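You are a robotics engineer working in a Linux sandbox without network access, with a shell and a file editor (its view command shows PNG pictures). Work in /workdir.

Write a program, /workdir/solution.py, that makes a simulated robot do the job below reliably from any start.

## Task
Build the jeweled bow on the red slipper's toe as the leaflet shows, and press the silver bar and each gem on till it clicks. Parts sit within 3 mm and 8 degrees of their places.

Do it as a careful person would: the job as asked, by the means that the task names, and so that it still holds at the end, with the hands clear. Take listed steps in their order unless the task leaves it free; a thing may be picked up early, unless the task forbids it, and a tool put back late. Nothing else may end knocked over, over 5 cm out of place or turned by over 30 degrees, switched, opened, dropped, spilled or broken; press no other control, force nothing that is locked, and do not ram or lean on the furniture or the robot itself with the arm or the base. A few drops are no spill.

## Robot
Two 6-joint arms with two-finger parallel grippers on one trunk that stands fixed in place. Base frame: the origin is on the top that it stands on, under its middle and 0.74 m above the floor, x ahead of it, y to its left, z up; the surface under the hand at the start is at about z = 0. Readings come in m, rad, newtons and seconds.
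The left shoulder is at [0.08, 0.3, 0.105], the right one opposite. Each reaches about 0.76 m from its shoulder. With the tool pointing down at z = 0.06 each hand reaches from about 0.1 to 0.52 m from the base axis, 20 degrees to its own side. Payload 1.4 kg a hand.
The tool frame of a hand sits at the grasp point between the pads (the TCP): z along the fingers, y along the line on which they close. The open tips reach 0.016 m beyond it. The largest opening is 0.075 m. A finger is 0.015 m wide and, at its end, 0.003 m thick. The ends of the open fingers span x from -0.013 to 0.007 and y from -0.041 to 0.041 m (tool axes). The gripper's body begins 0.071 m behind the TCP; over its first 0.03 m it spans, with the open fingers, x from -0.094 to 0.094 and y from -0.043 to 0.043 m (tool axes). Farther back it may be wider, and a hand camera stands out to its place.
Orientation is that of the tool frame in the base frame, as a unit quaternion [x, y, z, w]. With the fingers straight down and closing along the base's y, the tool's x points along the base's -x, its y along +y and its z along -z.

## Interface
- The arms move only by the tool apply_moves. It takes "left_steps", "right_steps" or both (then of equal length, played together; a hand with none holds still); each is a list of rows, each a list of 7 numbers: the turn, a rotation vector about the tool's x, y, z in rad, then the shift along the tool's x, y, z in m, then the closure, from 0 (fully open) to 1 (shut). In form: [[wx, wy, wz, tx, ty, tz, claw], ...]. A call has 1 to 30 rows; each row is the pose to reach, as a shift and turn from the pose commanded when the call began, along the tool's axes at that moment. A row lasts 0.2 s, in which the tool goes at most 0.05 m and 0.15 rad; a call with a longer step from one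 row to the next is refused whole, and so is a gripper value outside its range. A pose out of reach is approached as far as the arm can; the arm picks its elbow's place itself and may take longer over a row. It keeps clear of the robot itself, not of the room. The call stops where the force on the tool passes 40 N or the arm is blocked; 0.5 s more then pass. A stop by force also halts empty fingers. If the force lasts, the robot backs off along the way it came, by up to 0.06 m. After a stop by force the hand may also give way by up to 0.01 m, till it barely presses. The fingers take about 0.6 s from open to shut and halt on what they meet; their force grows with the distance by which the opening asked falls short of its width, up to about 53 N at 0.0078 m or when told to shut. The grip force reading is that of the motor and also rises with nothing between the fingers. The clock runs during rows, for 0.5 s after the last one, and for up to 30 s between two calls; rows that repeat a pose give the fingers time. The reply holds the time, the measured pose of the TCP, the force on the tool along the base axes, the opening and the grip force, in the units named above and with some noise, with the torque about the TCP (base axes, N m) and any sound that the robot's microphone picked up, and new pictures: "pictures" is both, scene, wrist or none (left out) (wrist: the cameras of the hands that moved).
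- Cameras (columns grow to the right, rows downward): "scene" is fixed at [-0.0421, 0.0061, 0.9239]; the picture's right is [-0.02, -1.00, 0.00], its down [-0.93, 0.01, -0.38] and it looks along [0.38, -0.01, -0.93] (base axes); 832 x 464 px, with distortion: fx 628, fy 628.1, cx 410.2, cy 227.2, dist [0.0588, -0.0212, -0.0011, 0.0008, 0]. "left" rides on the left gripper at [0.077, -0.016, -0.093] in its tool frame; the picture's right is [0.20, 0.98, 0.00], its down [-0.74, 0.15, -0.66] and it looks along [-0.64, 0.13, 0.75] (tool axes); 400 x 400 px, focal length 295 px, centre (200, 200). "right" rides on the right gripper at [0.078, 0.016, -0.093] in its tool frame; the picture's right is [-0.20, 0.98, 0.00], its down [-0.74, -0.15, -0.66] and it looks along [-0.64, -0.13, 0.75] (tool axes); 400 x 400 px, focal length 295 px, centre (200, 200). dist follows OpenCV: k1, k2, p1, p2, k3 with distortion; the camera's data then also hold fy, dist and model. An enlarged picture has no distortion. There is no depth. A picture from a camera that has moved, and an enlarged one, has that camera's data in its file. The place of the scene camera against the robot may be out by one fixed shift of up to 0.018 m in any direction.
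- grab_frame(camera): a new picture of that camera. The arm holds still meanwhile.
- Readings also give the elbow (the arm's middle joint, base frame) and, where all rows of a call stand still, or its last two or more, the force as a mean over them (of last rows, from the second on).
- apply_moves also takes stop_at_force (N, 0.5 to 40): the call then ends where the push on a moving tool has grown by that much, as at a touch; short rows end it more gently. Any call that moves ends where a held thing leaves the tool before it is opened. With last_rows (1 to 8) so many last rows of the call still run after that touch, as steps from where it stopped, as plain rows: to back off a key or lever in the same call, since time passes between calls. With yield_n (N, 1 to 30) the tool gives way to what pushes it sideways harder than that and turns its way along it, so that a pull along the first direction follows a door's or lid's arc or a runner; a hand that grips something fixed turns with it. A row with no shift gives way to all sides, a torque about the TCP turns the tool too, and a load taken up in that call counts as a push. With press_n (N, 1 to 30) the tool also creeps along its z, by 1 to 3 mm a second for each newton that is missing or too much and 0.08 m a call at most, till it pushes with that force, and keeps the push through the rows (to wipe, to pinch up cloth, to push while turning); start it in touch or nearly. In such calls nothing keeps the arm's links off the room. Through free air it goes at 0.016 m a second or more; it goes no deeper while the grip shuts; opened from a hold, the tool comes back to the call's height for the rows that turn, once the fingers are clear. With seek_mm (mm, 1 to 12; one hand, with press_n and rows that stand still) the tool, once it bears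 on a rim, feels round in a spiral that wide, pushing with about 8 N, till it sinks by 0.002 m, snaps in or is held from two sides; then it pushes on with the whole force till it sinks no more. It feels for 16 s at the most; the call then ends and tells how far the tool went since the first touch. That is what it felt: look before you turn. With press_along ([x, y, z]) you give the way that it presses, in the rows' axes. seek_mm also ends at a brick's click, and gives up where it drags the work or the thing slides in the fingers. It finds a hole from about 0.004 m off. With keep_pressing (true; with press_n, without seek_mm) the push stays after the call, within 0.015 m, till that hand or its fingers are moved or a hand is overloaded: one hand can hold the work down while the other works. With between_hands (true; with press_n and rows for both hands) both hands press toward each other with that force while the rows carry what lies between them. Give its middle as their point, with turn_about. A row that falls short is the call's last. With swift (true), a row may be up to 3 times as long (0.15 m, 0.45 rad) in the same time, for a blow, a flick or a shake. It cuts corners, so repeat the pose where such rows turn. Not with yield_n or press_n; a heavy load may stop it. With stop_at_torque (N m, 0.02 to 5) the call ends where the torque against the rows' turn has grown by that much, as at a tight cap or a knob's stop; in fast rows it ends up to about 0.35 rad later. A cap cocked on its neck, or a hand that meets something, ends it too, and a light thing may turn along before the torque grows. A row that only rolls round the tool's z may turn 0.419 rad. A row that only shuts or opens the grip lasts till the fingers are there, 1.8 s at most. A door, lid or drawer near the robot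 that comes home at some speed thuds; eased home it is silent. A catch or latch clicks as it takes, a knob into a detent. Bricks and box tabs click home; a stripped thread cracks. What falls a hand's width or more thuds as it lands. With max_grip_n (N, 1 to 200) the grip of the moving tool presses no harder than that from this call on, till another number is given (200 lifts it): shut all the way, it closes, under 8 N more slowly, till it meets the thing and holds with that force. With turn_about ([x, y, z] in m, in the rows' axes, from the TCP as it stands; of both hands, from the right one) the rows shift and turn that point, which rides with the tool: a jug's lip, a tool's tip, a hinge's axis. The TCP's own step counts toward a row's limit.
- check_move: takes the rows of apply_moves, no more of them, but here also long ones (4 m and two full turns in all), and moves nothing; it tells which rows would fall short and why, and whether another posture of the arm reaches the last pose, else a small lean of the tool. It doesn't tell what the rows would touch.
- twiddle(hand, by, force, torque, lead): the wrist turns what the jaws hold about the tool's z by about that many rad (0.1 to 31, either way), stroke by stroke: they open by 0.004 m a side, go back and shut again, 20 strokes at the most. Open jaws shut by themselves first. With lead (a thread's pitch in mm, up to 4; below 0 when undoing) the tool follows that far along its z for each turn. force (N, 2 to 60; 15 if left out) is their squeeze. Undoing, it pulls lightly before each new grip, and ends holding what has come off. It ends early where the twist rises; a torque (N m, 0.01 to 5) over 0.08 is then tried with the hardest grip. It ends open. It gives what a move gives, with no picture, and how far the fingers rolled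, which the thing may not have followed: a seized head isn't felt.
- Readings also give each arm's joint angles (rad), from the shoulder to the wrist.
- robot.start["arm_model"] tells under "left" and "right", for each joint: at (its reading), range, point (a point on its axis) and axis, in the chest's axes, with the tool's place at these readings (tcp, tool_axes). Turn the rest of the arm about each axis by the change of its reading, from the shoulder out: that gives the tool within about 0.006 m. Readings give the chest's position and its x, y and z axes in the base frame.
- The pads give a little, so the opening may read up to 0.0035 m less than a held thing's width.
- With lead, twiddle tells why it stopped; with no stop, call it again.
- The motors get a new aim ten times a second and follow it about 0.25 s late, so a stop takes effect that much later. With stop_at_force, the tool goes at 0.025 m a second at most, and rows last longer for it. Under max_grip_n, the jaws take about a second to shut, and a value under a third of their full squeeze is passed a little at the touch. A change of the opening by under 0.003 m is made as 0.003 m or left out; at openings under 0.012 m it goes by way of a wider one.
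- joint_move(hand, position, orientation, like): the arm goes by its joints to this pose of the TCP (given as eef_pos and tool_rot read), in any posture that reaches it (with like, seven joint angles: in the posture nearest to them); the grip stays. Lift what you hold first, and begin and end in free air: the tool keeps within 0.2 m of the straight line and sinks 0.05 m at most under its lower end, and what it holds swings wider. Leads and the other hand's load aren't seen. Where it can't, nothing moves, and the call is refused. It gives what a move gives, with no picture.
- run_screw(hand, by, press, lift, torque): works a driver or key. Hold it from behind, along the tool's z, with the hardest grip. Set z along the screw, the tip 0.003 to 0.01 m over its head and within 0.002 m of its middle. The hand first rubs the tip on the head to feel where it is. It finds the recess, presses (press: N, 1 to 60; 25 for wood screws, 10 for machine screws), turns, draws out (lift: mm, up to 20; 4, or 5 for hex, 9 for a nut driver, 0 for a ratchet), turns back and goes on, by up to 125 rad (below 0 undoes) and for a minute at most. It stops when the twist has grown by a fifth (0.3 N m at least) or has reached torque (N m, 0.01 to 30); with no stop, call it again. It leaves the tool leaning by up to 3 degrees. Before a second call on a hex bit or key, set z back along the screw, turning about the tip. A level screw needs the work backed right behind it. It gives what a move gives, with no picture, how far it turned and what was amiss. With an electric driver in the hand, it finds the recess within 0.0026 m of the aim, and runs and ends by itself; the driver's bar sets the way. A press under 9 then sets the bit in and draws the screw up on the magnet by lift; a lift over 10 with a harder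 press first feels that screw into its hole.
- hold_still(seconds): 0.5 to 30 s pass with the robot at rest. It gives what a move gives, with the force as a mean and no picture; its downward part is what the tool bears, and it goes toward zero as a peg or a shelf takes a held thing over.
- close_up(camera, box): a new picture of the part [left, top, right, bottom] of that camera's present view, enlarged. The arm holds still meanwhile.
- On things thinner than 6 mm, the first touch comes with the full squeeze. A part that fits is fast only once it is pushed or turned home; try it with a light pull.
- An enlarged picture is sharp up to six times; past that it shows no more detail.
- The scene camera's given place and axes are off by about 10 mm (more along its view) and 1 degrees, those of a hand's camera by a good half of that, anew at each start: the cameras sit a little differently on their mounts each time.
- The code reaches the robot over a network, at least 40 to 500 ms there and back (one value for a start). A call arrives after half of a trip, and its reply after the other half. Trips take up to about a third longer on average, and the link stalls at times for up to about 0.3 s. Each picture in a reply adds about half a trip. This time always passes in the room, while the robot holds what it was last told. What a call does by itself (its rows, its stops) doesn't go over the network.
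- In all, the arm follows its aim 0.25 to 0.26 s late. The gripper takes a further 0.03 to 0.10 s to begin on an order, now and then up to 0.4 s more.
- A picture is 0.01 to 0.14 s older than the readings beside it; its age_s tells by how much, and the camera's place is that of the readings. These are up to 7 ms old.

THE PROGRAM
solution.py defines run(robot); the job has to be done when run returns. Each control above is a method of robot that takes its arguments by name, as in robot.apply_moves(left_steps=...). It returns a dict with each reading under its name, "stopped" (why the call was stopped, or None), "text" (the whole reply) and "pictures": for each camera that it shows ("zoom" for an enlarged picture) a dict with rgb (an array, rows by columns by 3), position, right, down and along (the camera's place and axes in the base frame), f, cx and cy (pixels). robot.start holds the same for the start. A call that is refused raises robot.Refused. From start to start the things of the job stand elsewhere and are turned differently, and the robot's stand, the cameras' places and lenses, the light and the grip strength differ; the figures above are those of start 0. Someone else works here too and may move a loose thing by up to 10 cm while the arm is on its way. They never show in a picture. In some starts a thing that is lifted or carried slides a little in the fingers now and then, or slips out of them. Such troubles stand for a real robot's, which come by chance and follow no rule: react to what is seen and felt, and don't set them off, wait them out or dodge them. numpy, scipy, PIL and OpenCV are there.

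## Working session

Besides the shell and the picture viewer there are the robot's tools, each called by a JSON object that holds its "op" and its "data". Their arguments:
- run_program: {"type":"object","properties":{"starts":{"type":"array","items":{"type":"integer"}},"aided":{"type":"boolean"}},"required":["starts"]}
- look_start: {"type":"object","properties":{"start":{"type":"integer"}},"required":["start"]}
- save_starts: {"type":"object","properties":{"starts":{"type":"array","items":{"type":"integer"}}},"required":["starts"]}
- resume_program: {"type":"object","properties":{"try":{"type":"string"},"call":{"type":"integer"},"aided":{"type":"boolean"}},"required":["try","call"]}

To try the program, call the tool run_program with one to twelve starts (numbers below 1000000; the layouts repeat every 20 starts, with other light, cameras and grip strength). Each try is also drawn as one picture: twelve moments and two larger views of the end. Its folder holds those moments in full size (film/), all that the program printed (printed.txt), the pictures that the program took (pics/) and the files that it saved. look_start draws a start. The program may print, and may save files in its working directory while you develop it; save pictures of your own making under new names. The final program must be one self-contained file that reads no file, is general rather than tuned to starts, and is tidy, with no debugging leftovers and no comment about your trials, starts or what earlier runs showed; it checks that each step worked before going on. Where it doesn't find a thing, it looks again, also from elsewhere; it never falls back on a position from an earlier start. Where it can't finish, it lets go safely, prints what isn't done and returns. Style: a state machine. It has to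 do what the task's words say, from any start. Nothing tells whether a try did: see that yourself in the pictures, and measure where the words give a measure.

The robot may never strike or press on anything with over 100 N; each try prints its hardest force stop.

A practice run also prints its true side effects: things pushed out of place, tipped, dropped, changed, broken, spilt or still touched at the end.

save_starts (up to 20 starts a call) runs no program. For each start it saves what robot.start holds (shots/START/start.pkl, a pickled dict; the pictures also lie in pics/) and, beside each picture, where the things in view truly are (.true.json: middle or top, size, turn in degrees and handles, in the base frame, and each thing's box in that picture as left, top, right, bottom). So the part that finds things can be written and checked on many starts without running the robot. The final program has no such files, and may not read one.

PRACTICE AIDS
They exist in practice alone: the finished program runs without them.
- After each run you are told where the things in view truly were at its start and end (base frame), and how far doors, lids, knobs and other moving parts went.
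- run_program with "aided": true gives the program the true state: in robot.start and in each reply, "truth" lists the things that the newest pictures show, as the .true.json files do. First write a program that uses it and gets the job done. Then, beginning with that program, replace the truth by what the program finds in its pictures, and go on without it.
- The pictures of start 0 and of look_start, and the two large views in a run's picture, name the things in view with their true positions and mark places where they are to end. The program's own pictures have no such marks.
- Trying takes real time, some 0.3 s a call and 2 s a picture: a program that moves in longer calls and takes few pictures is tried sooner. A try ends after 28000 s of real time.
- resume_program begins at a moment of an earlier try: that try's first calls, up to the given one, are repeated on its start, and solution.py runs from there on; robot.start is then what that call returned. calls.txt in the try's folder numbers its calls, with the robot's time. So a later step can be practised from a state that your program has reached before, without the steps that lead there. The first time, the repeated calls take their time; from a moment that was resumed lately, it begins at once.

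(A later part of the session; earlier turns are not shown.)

```bash
cd /workdir && cat src/d_track.py src/e_find.py src/f_world.py
```

```text
# ---------------------------------------------------------------- measuring outlines

class View:
    """A picture; `pose` is where the robot says that its camera is."""

    def __init__(self, picture):
        self.rgb = np.asarray(picture["rgb"], np.float32)
        self.f = float(picture["f"])
        self.centre = np.array([picture["cx"], picture["cy"]], float) - 0.5
        self.size = np.array(self.rgb.shape[1::-1])
        axes = np.array([picture["right"], picture["down"], picture["along"]], float).T
        self.pose = frame(rot(rotvec(axes)), picture["position"])
        self.level = float(np.median(self.rgb))
        self.set_white(np.ones(3))

    def set_white(self, white):
        self.white, self.cache = white, {}

    def features(self, blur):
        """Shares of red, green and blue and the logarithm of the brightness."""
        if blur not in self.cache:
            c = cv2.GaussianBlur(self.rgb, (0, 0), blur) / self.white.astype(np.float32) + 5
            total = c.sum(2, keepdims=True)
            self.cache[blur] = np.dstack([c / total, np.log(total)])
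        return self.cache[blur]

    def project(self, X):
        return self.centre + self.f * X[..., :2] / np.maximum(X[..., 2:], 1e-6)

    def rays(self, uv):
        uv = np.asarray(uv, float)
        return np.concatenate([(uv - self.centre) / self.f, np.ones(uv.shape[:-1] + (1,))], -1)

    def holds(self, uv, border=0):
        return np.all((uv >= border) & (uv <= self.size - 1 - border), -1)


def sample(image, uv):
    uv = uv.astype(np.float32)
    return cv2.remap(image, uv[..., 0], uv[..., 1], cv2.INTER_LINEAR, borderMode=cv2.BORDER_REPLICATE)


def cast(scene, rays):
    """First hits of camera rays on a list of (shape, pose in the camera's frame)."""
    depth, paint = np.full(len(rays), np.inf), np.full(len(rays), PAINT["other"])
    for shape, T in scene:
        t, p = shape.cast(inv(T)[:3, 3], rays @ T[:3, :3])
        nearer = t < depth
        depth[nearer], paint[nearer] = t[nearer], p[nearer]
    return depth, paint


def contrast_table():
    """For each pair of paints: how the features should step, how they are weighed, and
    whether the step may go either way."""
    n = len(TINT)
    change, weight, either = np.zeros((n, n, 4)), np.zeros((n, n, 4)), np.zeros((n, n), bool)
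    change[..., :3] = TINT[:, None] - TINT[None]
    weight[np.linalg.norm(change, axis=2) > 0.08, :3] = 1

    def by_brightness(a, b, amount, tint=0.0):
        for i, j, s in ((PAINT[a], PAINT[b], 1), (PAINT[b], PAINT[a], -1)):
            change[i, j, 3], weight[i, j] = s * amount, (tint, tint, tint, 0.2)

    for name in ("board", "pad", "wood", "paper", "other", "silver"):
        by_brightness("finger", name, -0.8)
    by_brightness("pad", "board", 0.18, tint=1.0)
    by_brightness("silver", "board", 0.2)
    by_brightness("silver", "pad", 0.2)
    for name in ("board", "pad"):
        either[PAINT["silver"], PAINT[name]] = either[PAINT[name], PAINT["silver"]] = True
    for name in TINTS:
        if name != "finger":
            weight[PAINT["other"], PAINT[name]] = weight[PAINT[name], PAINT["other"]] = 0
    return change, weight, either


CHANGE, WEIGHT, EITHER = contrast_table()


class Outline:
    """Points on the visible outline of `parts`, (shape, pose in the frame T) each."""

    def __init__(self, view, T, parts, others, count=250, gap=3.0):
        scene = [(s, T @ P) for s, P in parts] + list(others)
        ends, out, paint, part, sides = [], [], [], [], []
        for k, (shape, P) in enumerate(parts):
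            C = T @ P
            slant = np.einsum("efk,ek->ef", shape.faces, unit(inv(C)[:3, 3] - shape.ends[:, 0]))
            low, high = slant.min(1), slant.max(1)
            crease = shape.glossy & (low > 0) & (low < 0.36) & (high > 0.36)
            rim = crease | (low <= 0) & (high > 0.14 * shape.glossy)
            spans = np.take_along_axis(shape.spans, slant.argsort(1), 1)
            sides.append((spans * np.c_[low * crease, high * (high < 0.45) * shape.glossy])[rim])
            ends.append(carry(C, shape.ends[rim]))
            out.append(shape.faces[rim].sum(1) @ C[:3, :3].T)
            paint.append(shape.paint[shape.owner[rim]])
            part.append(np.full(rim.sum(), k))
        ends, out, paint, part, sides = map(np.concatenate, (ends, out, paint, part, sides))
        uv = view.project(ends)
        length = np.linalg.norm(uv[:, 1] - uv[:, 0], axis=1)
        seen = (ends[..., 2].min(1) > 0.02) & view.holds(uv.mean(1), -length[:, None] / 2)
        run = np.r_[0, np.cumsum(length * seen)]
        spacing = max(2.0, run[-1] / (3 * count))
        at = np.arange(spacing / 2, run[-1], spacing)
        e = np.searchsorted(run, at, side="right") - 1
        X = ends[e, 0] + ((at - run[e]) / length[e])[:, None] * (ends[e, 1] - ends[e, 0])
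        along = unit(uv[e, 1] - uv[e, 0])
        n = np.c_[along[:, 1], -along[:, 0]]
        plane = np.cross(ends[e, 0], ends[e, 1])
        n *= np.sign(np.sum(plane[:, :2] * n, 1) * np.sum(plane * out[e], 1))[:, None]
        u, inner = view.project(X), paint[e]
        keep = view.holds(u, 4)
        X, u, n, inner, part = X[keep], u[keep], n[keep], inner[keep], part[e][keep]
        sides = sides[e][keep] * view.f / X[:, 2:]
        beyond = u + 1.1 * sides[:, :1] * n
        depth, found = cast(scene, view.rays(np.vstack([u - gap * n, u - 0.1 * n, beyond + 0.1 * n, beyond + gap * n])))
        depth, found = depth.reshape(4, -1), found.reshape(4, -1)
        outer = found[3]
        keep = ((found[0] == inner) & (depth[1] > X[:, 2] - 0.004) & (depth[2] > X[:, 2] - 0.0005)
                & (found[2] != inner) & (TINT_GAP[found[2], outer] < 0.08) & WEIGHT[inner, outer].any(1))
        keep = np.flatnonzero(keep)
        keep = keep[np.linspace(0, len(keep) - 1, min(len(keep), count)).astype(int)]
        self.view, self.T = view, T
        self.X, self.u, self.n = carry(inv(T), X[keep]), u[keep], n[keep]
        self.inner, self.outer, self.part = inner[keep], outer[keep], part[keep]
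        self.leeway = np.where(sides[keep].max(1) > 3, 0.6 * sides[keep].max(1), np.inf)
        self.weight = WEIGHT[self.inner, self.outer]
        self.change = CHANGE[self.inner, self.outer] * self.weight

    def jacobian(self, T):
        """The points in the picture, and how they move with a small step of the frame T."""
        C = carry(T, self.X)
        D = np.zeros((len(C), 2, 3))
        D[:, 0, 0] = D[:, 1, 1] = 1
        D[:, :, 2] = -C[:, :2] / C[:, 2:]
        D = (D * (self.view.f / C[:, 2])[:, None, None]) @ T[:3, :3]
        return self.view.project(C), np.concatenate([np.cross(self.X[:, None], D), D], 2)

    def likeness(self, jump):
        """How well steps in the features (points by trials by 4) match: about 1 if they do."""
        size = np.linalg.norm(self.change, axis=1)[:, None]
        jump = jump * self.weight[:, None] / size[..., None]
        share = np.einsum("ptk,pk->pt", jump, self.change / size)
        astray = np.sqrt(np.maximum(np.sum(jump * jump, 2) - share ** 2, 0))
        either = EITHER[self.inner, self.outer][:, None]
        return np.where(either, np.abs(share), share) - 1.2 * astray

    def snap(self, reach):
        """Finds each point's edge in the picture, within `reach` px along its normal."""
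        view, w = self.view, 6
        s = np.arange(-2 * int(reach + 1) - w - 6, 2 * int(reach + 1) + w + 7) / 2
        uv = self.u[:, None] + s[:, None] * self.n[:, None]
        total = np.cumsum(sample(view.features(0.6), uv), 1)
        jump = (total[:, w:-w - 1] - total[:, :-2 * w - 1] - total[:, 2 * w + 1:] + total[:, w + 1:-w]) / w
        where = s[w + 1:-w]
        like = self.likeness(jump) * view.holds(uv[:, w + 1:-w], 2)
        peak = np.zeros_like(like, bool)
        peak[:, 5:-5] = (like[:, 5:-5] >= like[:, 4:-6]) & (like[:, 5:-5] >= like[:, 6:-4])
        merit = np.minimum(like, 1.0) * peak * (np.abs(where) < self.leeway[:, None]) / (1 + (where / reach) ** 2)
        best, rows = merit.argmax(1), np.arange(len(merit))
        self.found = merit[rows, best] > 0.18
        a, b = TINT[self.inner], TINT[self.outer]
        swap = (np.linalg.norm(a - 1 / 3, axis=1) < np.linalg.norm(b - 1 / 3, axis=1))[:, None]
        plain = unit(np.where(swap, a, b))
        channel = (a - b) - plain * np.sum((a - b) * plain, 1, keepdims=True)
        channel = np.where(self.weight[:, 3:] > 0, np.sign(jump[rows, best, 3:]), channel)
        level = np.einsum("psk,pk->ps", sample(view.rgb, uv) / view.white, channel)
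        near = np.clip(best, 5, len(where) - 6)[:, None] + w + 1 + np.arange(-4, 5)
        slope = np.maximum(level[rows[:, None], near - 1] - level[rows[:, None], near + 1], 1e-6) ** 2
        self.edge = self.u + self.n * (np.sum(slope * s[near], 1) / slope.sum(1))[:, None]
        glare = sample(view.rgb, self.u[:, None] + np.array([[-3], [3]]) * self.n[:, None]).min(2).max(1) > 248
        self.excused = np.isfinite(self.leeway) | glare & (self.weight[:, 3] > 0)


TINT_GAP = np.linalg.norm(TINT[:, None] - TINT[None], axis=2)


class Fit:
    """A measured pose: the share of the outline and the number of its points that were found, and
    the information that they give on a step of the pose."""

    def __init__(self, T, share=0.0, points=0, information=np.zeros((6, 6)), outlines=()):
        self.T, self.share, self.points = T, share, points
        self.information, self.outlines = information, outlines
        self.merit = share - 12 / max(points, 1)


def spread(turn, shift):
    """The prior of a pose: columns are its independent errors, from sizes in degrees and mm."""
    return np.diag(np.r_[np.broadcast_to(turn, 3) * DEG, np.broadcast_to(shift, 3) * MM])


def search(view, T, prior, parts, others):
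    """The error within the prior at which the outline matches best, by shrinking random trials."""
    rng = np.random.default_rng(0)
    z, scatter = np.zeros(prior.shape[1]), np.eye(prior.shape[1]) * 1.2
    for _ in range(7):
        P = T @ step(prior @ z)
        line = Outline(view, P, parts, others, count=140)
        if len(line.X) < 8:
            break
        J = line.jacobian(P)[1] @ prior
        size = np.sqrt(np.mean(np.sum(np.einsum("pk,pkz->pz", line.n, J @ scatter) ** 2, 1)))
        if size < 1.5:
            break
        trials = rng.standard_normal((900, len(z))) @ scatter.T
        trials[0] = 0
        uv = line.u[:, None] + np.einsum("pkz,tz->ptk", J, trials)
        blur = 1.0 if size < 6 else 2.0 if size < 14 else 3.5
        image, across = view.features(blur), line.n[:, None] * (1 + 1.4 * blur)
        like = line.likeness(sample(image, uv - across) - sample(image, uv + across))
        score = np.mean(np.clip(like, 0, 0.8) * view.holds(uv), 0) - 0.002 * np.sum((z + trials) ** 2, 1)
        best = trials[np.argsort(-score)[:25]]
        z = z + best[0]
        around = best - best[0]
        scatter = np.linalg.cholesky(0.5 * around.T @ around / len(best) + 0.03 * scatter @ scatter.T)
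    return z


def measure(views, T, prior, parts, others=(), wide=True):
    """Fits the pose T (in the camera's frame) that carries `parts` to pictures from one place. Blur
    may swell or shrink a whole outline a little; that is fitted along and then dropped."""
    z = search(views[0], T, prior, parts, others) if wide else np.zeros(prior.shape[1])
    P, lines, swell = T @ step(prior @ z), [], 0.0
    rounds = [(views[:1], 7), (views[:1], 4)] + [(views, 5)] * (len(views) > 1) + [(views, 3)]
    for some, reach in rounds:
        lines = [line for line in (Outline(v, P, parts, others) for v in some) if len(line.X)]
        if not lines:
            return Fit(T)
        for line in lines:
            line.snap(reach)
        for loose in (0.5 * reach, 0.3 * reach, 0.9, 0.9):
            information, pull = np.diag([0.0] * 6 + [1]), np.zeros(7)
            for line in lines:
                u, J = line.jacobian(P)
                scale = MM * line.view.f / carry(P, line.X)[:, 2]
                J = np.c_[np.einsum("pk,pkx->px", line.n, J), np.hypot(0.25, 0.08 * scale)]
                miss, noise = np.sum(line.n * (line.edge - u), 1), np.hypot(0.4, 0.06 * scale)
                line.miss = miss - swell * J[:, 6]
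                line.good = line.found & (np.abs(line.miss) < 3 * noise)
                weight = line.found / (1 + (line.miss / (2 * noise * loose)) ** 2) ** 2 / noise ** 2
                weight *= min(1.0, 50 / max(line.found.sum(), 1))
                information += J.T @ (J * weight[:, None])
                pull += J.T @ (weight * miss)
            swell, share = pull[6] / information[6, 6], information[:6, 6] / information[6, 6]
            information, pull = information[:6, :6] - np.outer(share, information[6, :6]), pull[:6] - share * pull[6]
            z = z + np.linalg.solve(prior.T @ information @ prior + np.eye(len(z)), prior.T @ pull - z)
            P = T @ step(prior @ z)
    good = sum(line.good.sum() for line in lines)
    missing = sum(np.sum(~line.good * (1 - 0.75 * line.excused)) for line in lines)
    return Fit(P, good / max(good + missing, 1), good, information, lines)


# ---------------------------------------------------------------- finding things anywhere

def resemblance(view, paint, blur):
    """For each pixel, how much it looks like the paint: 0 to 1."""
    shares = view.features(blur)[..., :3]
    warmth = shares[..., 0] - shares[..., 2]
    if paint == "wood":
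        return np.clip((warmth - 0.05) / 0.08, 0, 1) * (warmth < 0.38)
    if paint in ("board", "paper"):
        bright = view.features(blur)[..., 3] > np.log(1.0 if paint == "board" else 1.6) + np.log(view.level)
        return np.clip(2 - np.linalg.norm(shares - TINT[PAINT[paint]], axis=2) / 0.05, 0, 1) * bright
    return np.clip(2 - np.linalg.norm(shares - TINT[PAINT[paint]], axis=2) / 0.12, 0, 1)


def best_place(view, T, marks, places):
    """The place (x, y, yaw, in the frame T of the camera's) at which the marks, points for each
    paint, fall best on their colours; and that score, 0 to 1."""
    score = np.zeros(len(places))
    c, s = np.cos(places[:, 2:]), np.sin(places[:, 2:])
    for paint, X in marks:
        image = np.pad(resemblance(view, paint, 2.0), 1)
        there = np.stack([places[:, :1] + c * X[:, 0] - s * X[:, 1],
                          places[:, 1:2] + s * X[:, 0] + c * X[:, 1], 0 * c + X[:, 2]], -1)
        uv = np.clip(view.project(carry(T, there)) + 1.5, 0, view.size + 1).astype(int)
        score += image[uv[..., 1], uv[..., 0]].mean(1) / len(marks)
    x, y, yaw = places[score.argmax()]
    return flat(x, y, 0, yaw), score.max()


def top_points(scene, paint, count, reach=(0.14, 0.3)):
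    """Points of that paint on the things of the scene, as seen from high above."""
    above = frame(np.diag([1.0, -1, -1]), (0, 0, 5))
    xy = grid(*(np.arange(-r, r, 0.006) for r in reach))
    rays = np.c_[xy / 5, np.ones(len(xy))]
    depth, found = cast([(shape, above @ T) for shape, T in scene], rays)
    X = carry(above, (rays * np.minimum(depth, 9)[:, None])[found == PAINT[paint]])
    return X[np.random.default_rng(0).permutation(len(X))[:count]]


def balance(view, T, scene):
    """Takes the board's grey as white, if enough of it is in view."""
    uv = grid(*(np.linspace(4, n - 5, 36) for n in view.size))
    paint = cast([(shape, T @ P) for shape, P in scene], view.rays(uv))[1]
    colours = sample(view.rgb, uv[None])[0]
    for name in ("board", "pad"):
        seen = colours[(paint == PAINT[name]) & (colours.max(1) < 253) & (colours.sum(1) > 120)]
        if len(seen) >= 30:
            white = np.median(seen / seen.sum(1, keepdims=True), 0) / TINT[PAINT[name]]
            if np.abs(white / view.white - 1).max() < 0.25:
                view.set_white(white)
            return


def find_board(view, kit):
    """The board's pose in the frame of the scene camera; `kit` is what should lie on it."""
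    pixels = view.rgb.reshape(-1, 3)
    pixels = pixels[pixels.max(1) < 253]
    white = pixels[np.argsort(pixels.min(1))[-len(pixels) // 20:]].mean(0)
    view.set_white(3 * white / white.sum() * [0.96, 1, 1.04])
    scene = kit + [(TABLE, np.eye(4))]
    marks = [(paint, top_points(scene, paint, 30)) for paint in ("red", "gold", "blue", "board", "wood")]
    places = grid(np.arange(0.15, 0.6, 0.015), np.arange(-0.5, 0.5, 0.015), np.arange(-180, 180, 6) * DEG)
    T = inv(view.pose) @ best_place(view, inv(view.pose), marks, places)[0]
    fit = Fit(T)
    for prior in (spread((1, 1, 2.5), (10, 10, 10)), spread(1, 4)):
        balance(view, fit.T, scene)
        fit = measure([view], fit.T, prior, scene)
    return fit


def find_leaflet(view, T, others):
    """The leaflet's pose in the board's frame, which is at T in the camera's."""
    face = grid([0.004, 0.015, 0.05], np.linspace(-0.2, 0.2, 11))
    marks = [("paper", np.c_[face[:, 0] * 0.7, face[:, 1], face[:, 0] + 0.002]),
             ("wood", np.vstack([grid([-0.005, -0.012], np.linspace(-0.2, 0.2, 9), [0]),
                                 grid([-0.005, 0.02], [-0.23, -0.22, 0.22, 0.23], [0])]))]
    places = grid(np.arange(0.13, 0.22, 0.004), np.arange(-0.3, 0.3, 0.008), np.arange(-12, 13, 1.5) * DEG)
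    place = best_place(view, T, marks, places)[0]
    others = [(shape, T @ P) for shape, P in others]
    fit = measure([view], T @ place, spread((0, 0, 1), (3, 8, 0)), [(LEAFLET, np.eye(4))], others)
    fit.T = inv(T) @ fit.T
    return fit

# ---------------------------------------------------------------- what is where

class Trouble(Exception):
    """A step did not work as it should."""


class Kind:
    """A sort of part: its shape, colour and area from above, in how many turns it fits its seat, how far
    it goes down once it has met its pins or socket, and the forces to try if it has to click there."""

    def __init__(self, name, shape, paint, area, turns, depth, pushes=()):
        self.name, self.shape, self.paint, self.area = name, shape, paint, area * MM ** 2
        self.turns, self.depth, self.pushes, self.clicks = turns, depth * MM, pushes, bool(pushes)
        self.gem = name.endswith("gem")
        self.symmetries = np.array([flat(0, 0, 0, 2 * np.pi * k / turns) for k in range(turns)])


RIBBON = Kind("ribbon", ribbon_shape(), "blue", 2100, 1, 22)
LARGE_BOW = Kind("large bow", bow_shape(13, 60, 29, 7, "red"), "red", 4500, 2, 17)
SMALL_BOW = Kind("small bow", bow_shape(12, 50, 20, 6, "gold"), "gold", 2900, 2, 10)
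BAR = Kind("silver bar", bar_shape(), "silver", 1800, 2, 4, (12, 19, 26, 33))
RED_GEM = Kind("red gem", square_gem_shape(), "red", 208, 4, 2.5, (12, 19, 26))
GREEN_GEM = Kind("green gem", round_gem_shape(7, "green"), "green", 182, 12, 2.5, (12, 19, 26))
BLUE_GEM = Kind("blue gem", round_gem_shape(6.5, "blue"), "blue", 169, 12, 2.5, (12, 19, 26))

# The leaflet's steps: the part, and its seat across and above the slipper's plate in mm.
STEPS = [(RIBBON, 0, 0), (LARGE_BOW, 0, 5), (SMALL_BOW, 0, 12), (BAR, 0, 18), (RED_GEM, 0, 23.5),
         (GREEN_GEM, 19.4, 23.5), (GREEN_GEM, -19.4, 23.5), (BLUE_GEM, 37.2, 23.5), (BLUE_GEM, -37.2, 23.5)]


class Thing:
    """A part. T is its pose in the board's frame, or None while it is held or lost. `sure` tells
    whether that pose was measured from near by, `plain` whether beyond doubt, and `level` whether it
    lies flat on what bears it; `sights` were taken of it there, and `tried` are the hands' poses that
    were to take it."""

    def __init__(self, kind, T=None):
        self.kind, self.shape, self.seated, self.tried = kind, kind.shape, False, []
        self.guess(T)
        self.level = True

    def middle(self):
        return carry(self.T, self.shape.middle)

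    def guess(self, T):
        self.T, self.sure, self.plain, self.level, self.sights = T, False, False, False, []


class World:
    """Everything but the robot, in the board's frame: x toward the heel, z up from the table.
    It begins with the kit as its holders lay it out."""

    def __init__(self):
        self.base = None
        self.plate = flat(-0.062, 0, 0.062)
        self.leaflet = flat(0.15, 0)
        self.things = [Thing(RIBBON, flat(-0.045, 0.125, 0.02)), Thing(LARGE_BOW, flat(0.065, 0.19, 0.02)),
                       Thing(SMALL_BOW, flat(0.075, -0.19, 0.02)), Thing(BAR, flat(-0.05, 0.22, 0.02, np.pi / 2))]
        self.things += [Thing(kind) for kind, _, _ in STEPS if kind.gem]

    def fixed(self):
        return [(BOARD, np.eye(4)), (TABLE, np.eye(4))]

    def stack(self, without=()):
        seated = [(t.shape, t.T) for t in self.things if t.seated and t not in without]
        return [(SLIPPER, self.plate), (INSOLE, self.plate)] + seated

    def loose(self, without=()):
        return [(t.shape, t.T) for t in self.things if t.T is not None and not t.seated and t not in without]

    def scene(self, without=()):
        return self.fixed() + self.stack(without) + self.loose(without) + [(LEAFLET, self.leaflet)]

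    def move_stack(self, plate):
        for thing in self.things:
            if thing.seated:
                thing.T = plate @ inv(self.plate) @ thing.T
        self.plate = plate

    def seat(self, step_number):
        kind, across, above = STEPS[step_number]
        return self.plate @ flat(0, across * MM, above * MM)

    def clearance(self, X, radius, without=()):
        """How near the balls at X (any number of sets of them) come to anything."""
        scene = self.scene(without) + [(LEAFLET, self.leaflet @ flat(0, y)) for y in (-0.13, 0.13)]
        gaps = np.min([shape.distance(carry(inv(T), X.reshape(-1, 3))) for shape, T in scene], 0)
        return (gaps.reshape(X.shape[:-1]) - radius).min(-1)

    def floor(self, X, below=0.1, scene=None):
        """The height of the table, the board or else of these things at these points, looking down
        from the height `below`."""
        eyes = np.atleast_2d(X) * [1, 1, 0] + UP * below
        drops = [shape.cast(carry(inv(T), eyes), -T[2:3, :3])[0] for shape, T in scene or self.fixed()]
        return below - np.min(drops, 0)

    def in_slipper(self, thing):
        """Whether this is a gem that lies on the insole."""
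        return thing.kind.gem and INSOLE.distance(carry(inv(self.plate), [thing.middle()]))[0] < 0.0075

    def support(self, thing):
        """The height at which a flat part would lie if it were level, and whether it would stay so."""
        X = grid(*[np.arange(-0.06, 0.061, 0.002)] * 2, [0.0048])
        X = carry(thing.T, X[thing.shape.distance(X) < 0])
        heights = self.floor(X, X[:, 2].max() + 0.015, self.scene([thing]))
        reach = (X[heights > heights.max() - 0.0005] - X.mean(0))[:, :2] @ COMPASS.T
        return heights.max(), reach.max(0).min() > 0.002
```

```bash
cd /workdir && cat src/g_arm.py
```

```text
# ---------------------------------------------------------------- one arm

def edge_points(shape, spacing):
    """Points along a shape's edges."""
    points = [np.linspace(a, b, int(np.linalg.norm(b - a) / spacing) + 2) for a, b in shape.ends]
    points = np.vstack(points)
    return points[np.unique(np.round(points / (0.7 * spacing)), axis=0, return_index=True)[1]]


def finger_points():
    """Points that fill the outline of the finger on the side of +y."""
    cuts = np.array([(16, -5.6, 5.4, 0, 2.8), (2.3, -17.7, 5.5, 0, 5.2), (-11.2, -29.4, 5.5, 0.8, 7.6),
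                     (-45, -59.7, 7.2, 2.8, 20), (-53, -94, 9, 2.8, 25)])
    points = []
    for z in (16, 14, 12, 10, 8, 6, 1, -5, -12, -22, -34, -45, -53):
        a, b, inner, outer = (np.interp(-z, -cuts[:, 0], c) for c in cuts.T[1:])
        points.append(grid(np.linspace(a, b, 4 if z > 8 else 6), [inner, outer], [z]))
    return np.vstack(points) * MM


FINGER_POINTS = finger_points()
FINGER_MARGIN = np.interp(FINGER_POINTS[:, 2], [-0.02, 0.004], [0.003, 0])
PALM_POINTS = grid(np.linspace(-92, 8, 6), np.linspace(-40, 40, 4), [-60, -95]) * MM
OPENING = 0.075
TIP = 0.016
HOVER = 0.03

# What makes the true tool differ from the readings: the stand (6), the joints' zeros (6), their
# sag under the hand's weight (6) and their play (6), the tool's seat (6), and a rest (6) that
# holds only near one posture.
ERROR_MEAN = np.r_[np.zeros(12), 0, 0.02, 0.02, 0.2, 0.05, 0, np.array([2.7, 0.6, 0.2, 0.5, 1, 1.1]) * MM,
                   np.zeros(12)]
ERROR_SIZE = np.r_[0.015, 0.015, 0.025, 0.018, 0.018, 0.006, [0.025] * 6, 1e-6, 0.04, 0.04, 0.1, 0.1, 0.05,
                   np.array([1.2, 0.6, 0.6, 0.8, 1, 1]) * MM, [0.006] * 3, [0.0015] * 3,
                   [0.002] * 3, [0.0005] * 3]
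DEAD_BAND = np.array([6, 12, 14, 12, 8, 10]) * MM
SHIVER = np.array([15, 21, 21, 24, 24, 21]) * MM
STIFFNESS = np.array([80, 80, 80, 10, 10, 10])
TOUCH = 3.5


class Arm:
    """Moves one hand by true poses in the board's frame; it learns its own errors from its camera."""

    def __init__(self, robot, side, world):
        self.robot, self.side, self.world = robot, side, world
        self.chain = Chain(robot.start, side)
        self.errors, self.doubt = ERROR_MEAN.copy(), np.diag(ERROR_SIZE ** 2)
        self.slack = np.zeros(6)
        self.read(robot.start)
        self.aim, self.opening = self.reading, OPENING
        self.posture = self.q
        self.mount = inv(self.reading) @ View(robot.start["pictures"][side]).pose
        self.white = np.ones(3)
        self.held = self.grip = self.other = None
        self.ready = self.clicked = False
        inward = unit((self.foot() - self.pose()[:3, 3]) * [1, 1, 0])
        self.rest = self.raised(shifted(self.pose(), 0.09 * inward), 0.19)[0]

    # ----- readings and the true pose

    def read(self, reply):
        get = lambda key: reply[f"{self.side}_{key}"]
        self.reading = frame(Rotation.from_quat(get("tool_rot")).as_matrix(), get("eef_pos"))
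        self.q = self.chain.inverse(self.reading)
        self.width, self.force = get("width"), np.array(get("wrist_force"))

    def stand(self):
        about = frame(None, self.chain.base)
        return self.world.base @ about @ step(self.errors[:6]) @ inv(about)

    def foot(self):
        return carry(self.stand(), self.chain.base)

    def sag(self, q):
        return -self.chain.jacobian(q, carry(self.chain.forward(q), [-0.04, 0, -0.13]))[5]

    def bend(self, q):
        e = self.errors
        return e[6:12] + e[12:18] * self.sag(q) - e[18:24] * self.slack

    def seat(self):
        return step(self.errors[24:30] + self.errors[30:])

    def pose(self, q=None):
        q = self.q if q is None else q
        return self.stand() @ self.chain.forward(q + self.bend(q)) @ self.seat()

    def camera(self):
        return self.pose() @ self.mount

    def joints(self, T):
        """The readings at which the tool truly is at T; for a stack of poses, roughly."""
        true = self.chain.inverse(inv(self.stand()) @ T @ inv(self.seat()))
        q = true - self.bend(self.q)
        return true - self.bend(q) if q.ndim == 1 and np.isfinite(q).all() else q

    def room(self, q, spare=0.3):
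        """How far the nearest joint is from its stop, with some to spare at the elbow; negative out of reach."""
        room = np.minimum(q - self.chain.range[:, 0], self.chain.range[:, 1] - q)
        room[..., 2] -= spare
        return np.nan_to_num(room.min(-1), nan=-1.0)

    def sensitivity(self):
        """How the errors move the camera, in its own axes."""
        flange = self.chain.forward(self.q) @ self.mount
        J = np.kron(np.eye(2), flange[:3, :3].T) @ self.chain.jacobian(self.q, flange[:3, 3])
        tool = adjoint(inv(self.mount))
        stand = adjoint(inv(flange) @ frame(None, self.chain.base))
        return np.hstack([stand, J, J * self.sag(self.q), -J * self.slack, tool, tool])

    def forget(self):
        """Lets the part of the errors fade that holds only near the last posture."""
        keep = np.r_[np.ones(30), np.full(6, np.exp(-np.abs(self.q - self.posture).sum() / 0.8 - 0.05))]
        self.errors *= keep
        self.doubt = self.doubt * np.outer(keep, keep) + np.diag((1 - keep ** 2) * ERROR_SIZE ** 2)
        self.posture = self.q

    def learn(self, camera, information):
        """Takes in a measured pose of the camera."""
        H = self.sensitivity()
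        floor = np.diag(np.r_[[0.001] * 3, [0.0002] * 3] ** 2)
        S = H @ self.doubt @ H.T + floor
        gain = self.doubt @ H.T @ np.linalg.solve(np.eye(6) + information @ S, information)
        before = self.errors
        for _ in range(2):
            self.errors = before + gain @ (unstep(inv(self.camera()) @ camera) + H @ (self.errors - before))
        self.doubt = self.doubt - gain @ H @ self.doubt
        self.doubt = (self.doubt + self.doubt.T) / 2

    # ----- the arm's own bulk

    def balls(self, q, T, opening, without=()):
        """Balls that fill the hand at T, what it holds, the wrist and the forearm."""
        finger = FINGER_POINTS + [0, opening / 2, 0]
        lens = carry(self.mount, [0, 0, -0.012])
        groups = [(finger, FINGER_MARGIN), (finger * [1, -1, 1], FINGER_MARGIN), (PALM_POINTS, 0.006), ([lens], 0.022),
                  (np.linspace(lens, [-0.02, 0, -0.125], 5), 0.01), ([[-0.044, 0, -0.13]], 0.04)]
        if self.held and self.held not in without:
            groups.append((carry(self.grip, edge_points(self.held.shape, 0.006)), 0))
        groups = [(carry(T, X), r) for X, r in groups]
        axis, point = self.chain.axes(q)
        wrist = carry(self.chain.forward(q), self.chain.wrist)
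        links = np.vstack([wrist + 0.06 * axis[4], np.linspace(point[3], point[2], 6)])
        groups.append((carry(T @ inv(self.chain.forward(q)), links), 0.042))
        return np.vstack([X for X, _ in groups]), np.concatenate([np.broadcast_to(r, len(X)) for X, r in groups])

    def trunk(self, q):
        """Balls that fill the foot and the upper arm."""
        point = self.chain.axes(q)[1]
        return carry(self.stand(), np.vstack([np.linspace(self.chain.base * [1, 1, 0], point[1], 4),
                                              np.linspace(point[1], point[2], 8)]))

    def clearance(self, path, opening=None, without=()):
        """How near the arm comes to anything in each of these postures, with the other one at rest."""
        opening = self.width if opening is None else opening
        sets = [self.balls(q, self.pose(q), opening, without) for q in path]
        X, radius = np.array([s[0] for s in sets]), sets[0][1]
        gaps = self.world.clearance(X, radius, without)
        other, size = self.other.balls(self.other.rest, self.other.pose(self.other.rest), OPENING)
        post = carry(self.world.base, np.linspace([0, 0, 0], [-0.06, 0, 0.4], 8))
        fixed = np.vstack([other[::7], other[-15:], self.other.trunk(self.other.rest), post])
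        for k, q in enumerate(path):
            own = np.linalg.norm(X[k, :-6, None] - self.trunk(q), axis=2).min(1) - radius[:-6] - 0.043
            near = np.linalg.norm(X[k, :, None] - fixed, axis=2).min(1) - radius - 0.06
            gaps[k] = min(gaps[k], own.min(), near.min())
        return gaps

    # ----- moving

    def play(self, path, opening=None, **options):
        """Sends postures as rows. Returns the last reply."""
        self.opening = self.opening if opening is None else opening
        claw = float(np.clip(1 - self.opening / OPENING, 0, 1))
        for first in range(0, len(path), 30):
            some, before = path[first:first + 30], self.q
            poses = [self.chain.forward(q) for q in some]
            rows = [[*map(float, unstep(inv(self.aim) @ T)), claw] for T in poses]
            wanted = {k: v for k, v in options.items() if k != "pictures" or first + 30 >= len(path)}
            reply = self.robot.apply_moves(**{f"{self.side}_steps": rows}, **wanted)
            self.read(reply)
            for sound in re.findall("snap|click|pop", str(reply.get("heard"))):
                self.clicked = sound != "pop"
            self.aim = self.reading if reply["stopped"] else poses[-1]
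            for q, band in [(q, DEAD_BAND) for q in some if not reply["stopped"]] + [(self.q, 0)]:
                moved = np.clip(before, q - band, q + band) - before
                self.slack = np.clip(self.slack + moved * (np.abs(moved) > 0.0015) / 0.002, -1, 1)
                before = before + moved
            if reply["stopped"]:
                break
        return reply

    def sweep(self, corners, pace=1.0):
        """Rows through these postures, easing in and out at each."""
        path = []
        for a, b in zip(corners, corners[1:]):
            poses = [self.chain.forward(q) for q in np.linspace(a, b, 4)]
            length, turn = np.sum([apart(A, B) for A, B in zip(poses, poses[1:])], 0)
            rows = int(max(length / 0.028, turn / 0.085, np.abs(b - a).max() / 0.085) / pace) + 2
            path += [a + (b - a) * (1 - np.cos(np.pi * k / rows)) / 2 for k in range(1, rows + 1)]
        return path

    def aimed(self):
        return self.chain.inverse(self.aim)

    def raised(self, T, height):
        """A posture above T, leaning outward as far as the wrist needs."""
        T = lifted(T, max(height - T[2, 3], 0))
        across = np.cross(unit((T[:3, 3] - self.foot()) * [1, 1, 0]), UP)
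        q = self.joints(np.array([frame(rot(across * a) @ T[:3, :3], T[:3, 3]) for a in np.arange(0, 1, 0.08)]))
        good = np.flatnonzero(self.room(q) > 0.03)
        return [q[good[0]]] if len(good) else []

    def route(self, goal, opening):
        """Postures on a way to the goal that keeps clear of everything."""
        start, ends = self.q, (self.pose(), self.pose(goal))
        need = min(0.014, 0.8 * self.clearance([start, goal], opening).min() - 0.0006)
        ways = [[]]
        outward = [(T[:3, 3] - self.foot()) * [1, 1, 0] for T in ends]
        handy = [shifted(T, max(0.75 * np.linalg.norm(d), 0.23) * unit(d) - d) for T, d in zip(ends, outward)]
        for height in (0.09, 0.125, 0.16, 0.2):
            up, over = (self.raised(T, height) for T in ends)
            back, near = (self.raised(T, height) for T in handy)
            ways += [up, over, up + over, back + over, up + near, back + near, up + back + near + over]
        best = None
        for way in ways:
            corners = [start] + way + [goal]
            gap = 1.0
            for a, b in zip(corners, corners[1:]):
                steps = int(max(apart(self.chain.forward(a), self.chain.forward(b))[0] / 0.02,
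                                np.abs(b - a).max() / 0.15)) + 3
                gap = min(gap, self.clearance(np.linspace(a, b, steps), opening).min())
                if best and gap < best[0]:
                    break
            if best is None or gap > best[0]:
                best = gap, corners
            if gap >= need:
                break
        if best[0] < min(need, 0.003):
            raise Trouble(f"the {self.side} arm has no free way")
        return best[1]

    def reach(self, T):
        q = self.joints(T)
        if self.room(q, 0.1) < 0:
            raise Trouble(f"the {self.side} arm cannot reach there")
        return q

    def allowed(self, T):
        """Whether the robot lets the hand go straight to T without meeting its own body."""
        row = [*map(float, unstep(inv(self.aim) @ self.chain.forward(self.reach(T)))), 0.5]
        return "body" not in self.robot.check_move(**{f"{self.side}_steps": [row]})["text"]

    def go(self, path, opening=None, **options):
        reply = self.play(list(path), opening, **options)
        if reply["stopped"]:
            raise Trouble(f"the {self.side} arm was stopped: {reply['stopped']}")
        return reply

    def travel(self, T, opening=None, **options):
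        goal = self.reach(T)
        corners = self.route(goal, max(self.width, opening or 0))
        return self.go(self.sweep([self.aimed()] + corners[1:]) + [goal], opening, **options)

    def park(self):
        if np.abs(self.q - self.rest).max() > 0.15:
            self.travel(self.pose(self.rest))

    def straight(self, T, pace, hold):
        """Postures on the straight line to T, at about `pace` metres a row."""
        A, B = self.aim, self.chain.forward(self.reach(T))
        length, turn = apart(A, B)
        rows = int(max(length / pace, turn / 0.04)) + 1
        shares = (1 - np.cos(np.pi * np.minimum(np.arange(1, rows + hold + 1) / rows, 1))) / 2
        path = self.chain.inverse(np.array([between(A, B, s) for s in shares]))
        if not np.isfinite(path).all():
            raise Trouble(f"the {self.side} arm cannot reach there")
        return self.within(path)

    def within(self, path):
        return np.clip(path, self.chain.range[:, 0] + 0.004, self.chain.range[:, 1] - 0.004)

    def line(self, T, pace=0.008, opening=None, **options):
        return self.go(self.straight(T, pace, 1), opening, **options)

    def withdraw(self):
        """Backs away from what is near: straight up, unless another way is freer."""
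        T, best = self.pose(), (-np.inf, None)
        for way in unit([UP, -T[:3, 2]] + [(*c, h) for h in (1.5, 0.5) for c in COMPASS[::4]]):
            path = self.joints(np.array([shifted(T, way * HOVER * s) for s in (0.15, 0.35, 0.65, 1)]))
            if self.room(path, 0.15).min() > 0:
                merit = np.minimum(self.clearance(path), 0.002).mean() + 0.002 * way[2]
                best = max(best, (merit, shifted(T, way * HOVER)), key=lambda item: item[0])
        if best[1] is not None:
            self.line(best[1], 0.005)

    def get_clear(self):
        if self.clearance([self.q])[0] < 0.008:
            self.withdraw()

    def shivering(self, path, fade=9):
        """Adds a shiver that dies away, which frees the joints from their friction and centres
        their play. It is signed so as to move the fingertips least."""
        shivers = grid(*[(1, -1)] * 6) * SHIVER
        J = self.chain.jacobian(self.q, carry(self.reading, [0, 0, TIP]))[3:]
        shiver = shivers[np.linalg.norm(shivers @ J.T, axis=1).argmin()]
        left = np.arange(len(path))[::-1]
        return self.within(path + np.outer((-1.0) ** left * np.minimum(left / fade, 1), shiver))

    def settle(self, T, pace=0.005, touching=False, **options):
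        """Goes straight to T and comes to rest there exactly."""
        self.slack = np.zeros(6)
        reply = self.go(self.shivering(self.straight(T, pace, 9)), **options)
        self.slack = np.zeros(6)
        if not touching:
            miss = apart(self.aim, self.reading)[0] ** 2
            self.aim = between(self.aim, self.reading, miss / (miss + 0.0012 ** 2))
        return reply

    def set_fingers(self, opening):
        return self.go([self.aimed()] * 2, opening)

    def bearing(self, q, X, force):
        """The posture to aim at so that the tool's point X, resting at q, pushes with that force."""
        J = self.chain.jacobian(q, carry(self.chain.forward(q), X))[3:]
        return q + J.T @ (force @ self.stand()[:3, :3]) / STIFFNESS

    def feel(self, T, X, radius):
        """Circles once about the pose T while the tool's point X bears down lightly."""
        turn = np.linspace(0, 2 * np.pi, int(radius / 0.00025) + 7)
        rise = np.minimum(np.arange(1, len(turn) + 1) / 3, 1)
        path = [self.bearing(self.reach(shifted(T, [radius * np.cos(a), radius * np.sin(a), 0])), X, -TOUCH * s * UP)
                for a, s in zip(turn, rise)]
        self.go(self.shivering(path + path[-1:] * 2, 3))
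        self.slack = np.zeros(6)

    def press(self, X, way, pushes):
        """Pushes with the tool's point X, harder step by step, till there is a click; then eases off."""
        touch = self.q
        for force in pushes:
            if self.clicked:
                break
            a, b = self.aimed(), self.bearing(self.q, X, force * way)
            if self.play(list(self.shivering([a + (b - a) * min(k / 4, 1) for k in range(1, 8)])))["stopped"]:
                break
        eased = self.joints(lifted(self.pose(touch), -0.002)) if self.clicked else touch
        self.go(self.sweep([self.aimed(), eased], 0.7))

    # ----- seeing

    def view_of(self, picture):
        view = View(picture)
        view.set_white(self.white)
        return view

    def hand(self):
        """The hand and what it holds, in the camera's frame."""
        parts = hand_parts(self.width) + ([(self.held.shape, self.grip)] if self.held else [])
        return [(shape, inv(self.mount) @ T) for shape, T in parts]

    def around(self, without=()):
        """All that the camera should see, in its frame."""
        T = inv(self.camera())
        return [(shape, T @ P) for shape, P in self.world.scene(without)] + self.hand()

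    def close_up(self, view, X, margin=1.25):
        """An enlarged picture of these points of the camera's frame."""
        uv = np.clip(view.project(X), 0, view.size)
        side = int(np.clip(margin * np.ptp(uv, axis=0).max(), 67, view.size.min()))
        corner = np.clip((uv.min(0) + uv.max(0) - side) / 2, 0, view.size - side).astype(int)
        box = [int(v) for v in (*corner, *(corner + side))]
        return self.view_of(self.robot.close_up(camera=self.side, box=box)["pictures"]["zoom"])

    def find_fingers(self):
        """Measures where the camera truly sits, from the fingers at two openings."""
        prior = spread(0.6, 6)
        for k, opening in enumerate((OPENING, 0.025)):
            picture = self.play([self.aimed()] * 4, opening, pictures="wrist")["pictures"][self.side]
            view = View(picture)
            if k == 0:
                self.mount = inv(self.reading) @ view.pose
            fit = measure([view], inv(self.mount), prior, hand_parts(self.width))
            if fit.share < 0.5:
                raise Trouble(f"the {self.side} camera does not show its fingers")
            self.mount = inv(fit.T)
            prior = np.linalg.cholesky(np.linalg.inv(np.linalg.inv(prior @ prior.T) + fit.information / 2))

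    def look(self, reply=None, without=()):
        """Takes a picture and corrects the arm's errors by the board's and slipper's outlines."""
        reply = reply or self.robot.grab_frame(camera=self.side)
        view = self.view_of(reply["pictures"][self.side])
        self.forget()
        camera, H = self.camera(), self.sensitivity()
        prior = adjoint(camera) @ np.linalg.cholesky(H @ self.doubt @ H.T)
        T, world = inv(camera), self.world
        balance(view, T, world.scene() + [(shape, camera @ P) for shape, P in self.hand()])
        self.white = view.white
        rough = measure([view], T, 1.3 * prior, world.scene(without), self.hand())
        others = [(shape, rough.T @ P) for shape, P in world.scene(without)[2:]] + self.hand()
        fit = measure([view], rough.T, 1.3 * prior, world.fixed(), others, wide=False)
        view.located = fit.share > 0.55 and fit.points >= 30
        if view.located:
            back = adjoint(inv(fit.T))
            self.learn(inv(fit.T), back.T @ fit.information @ back)
        return view
```

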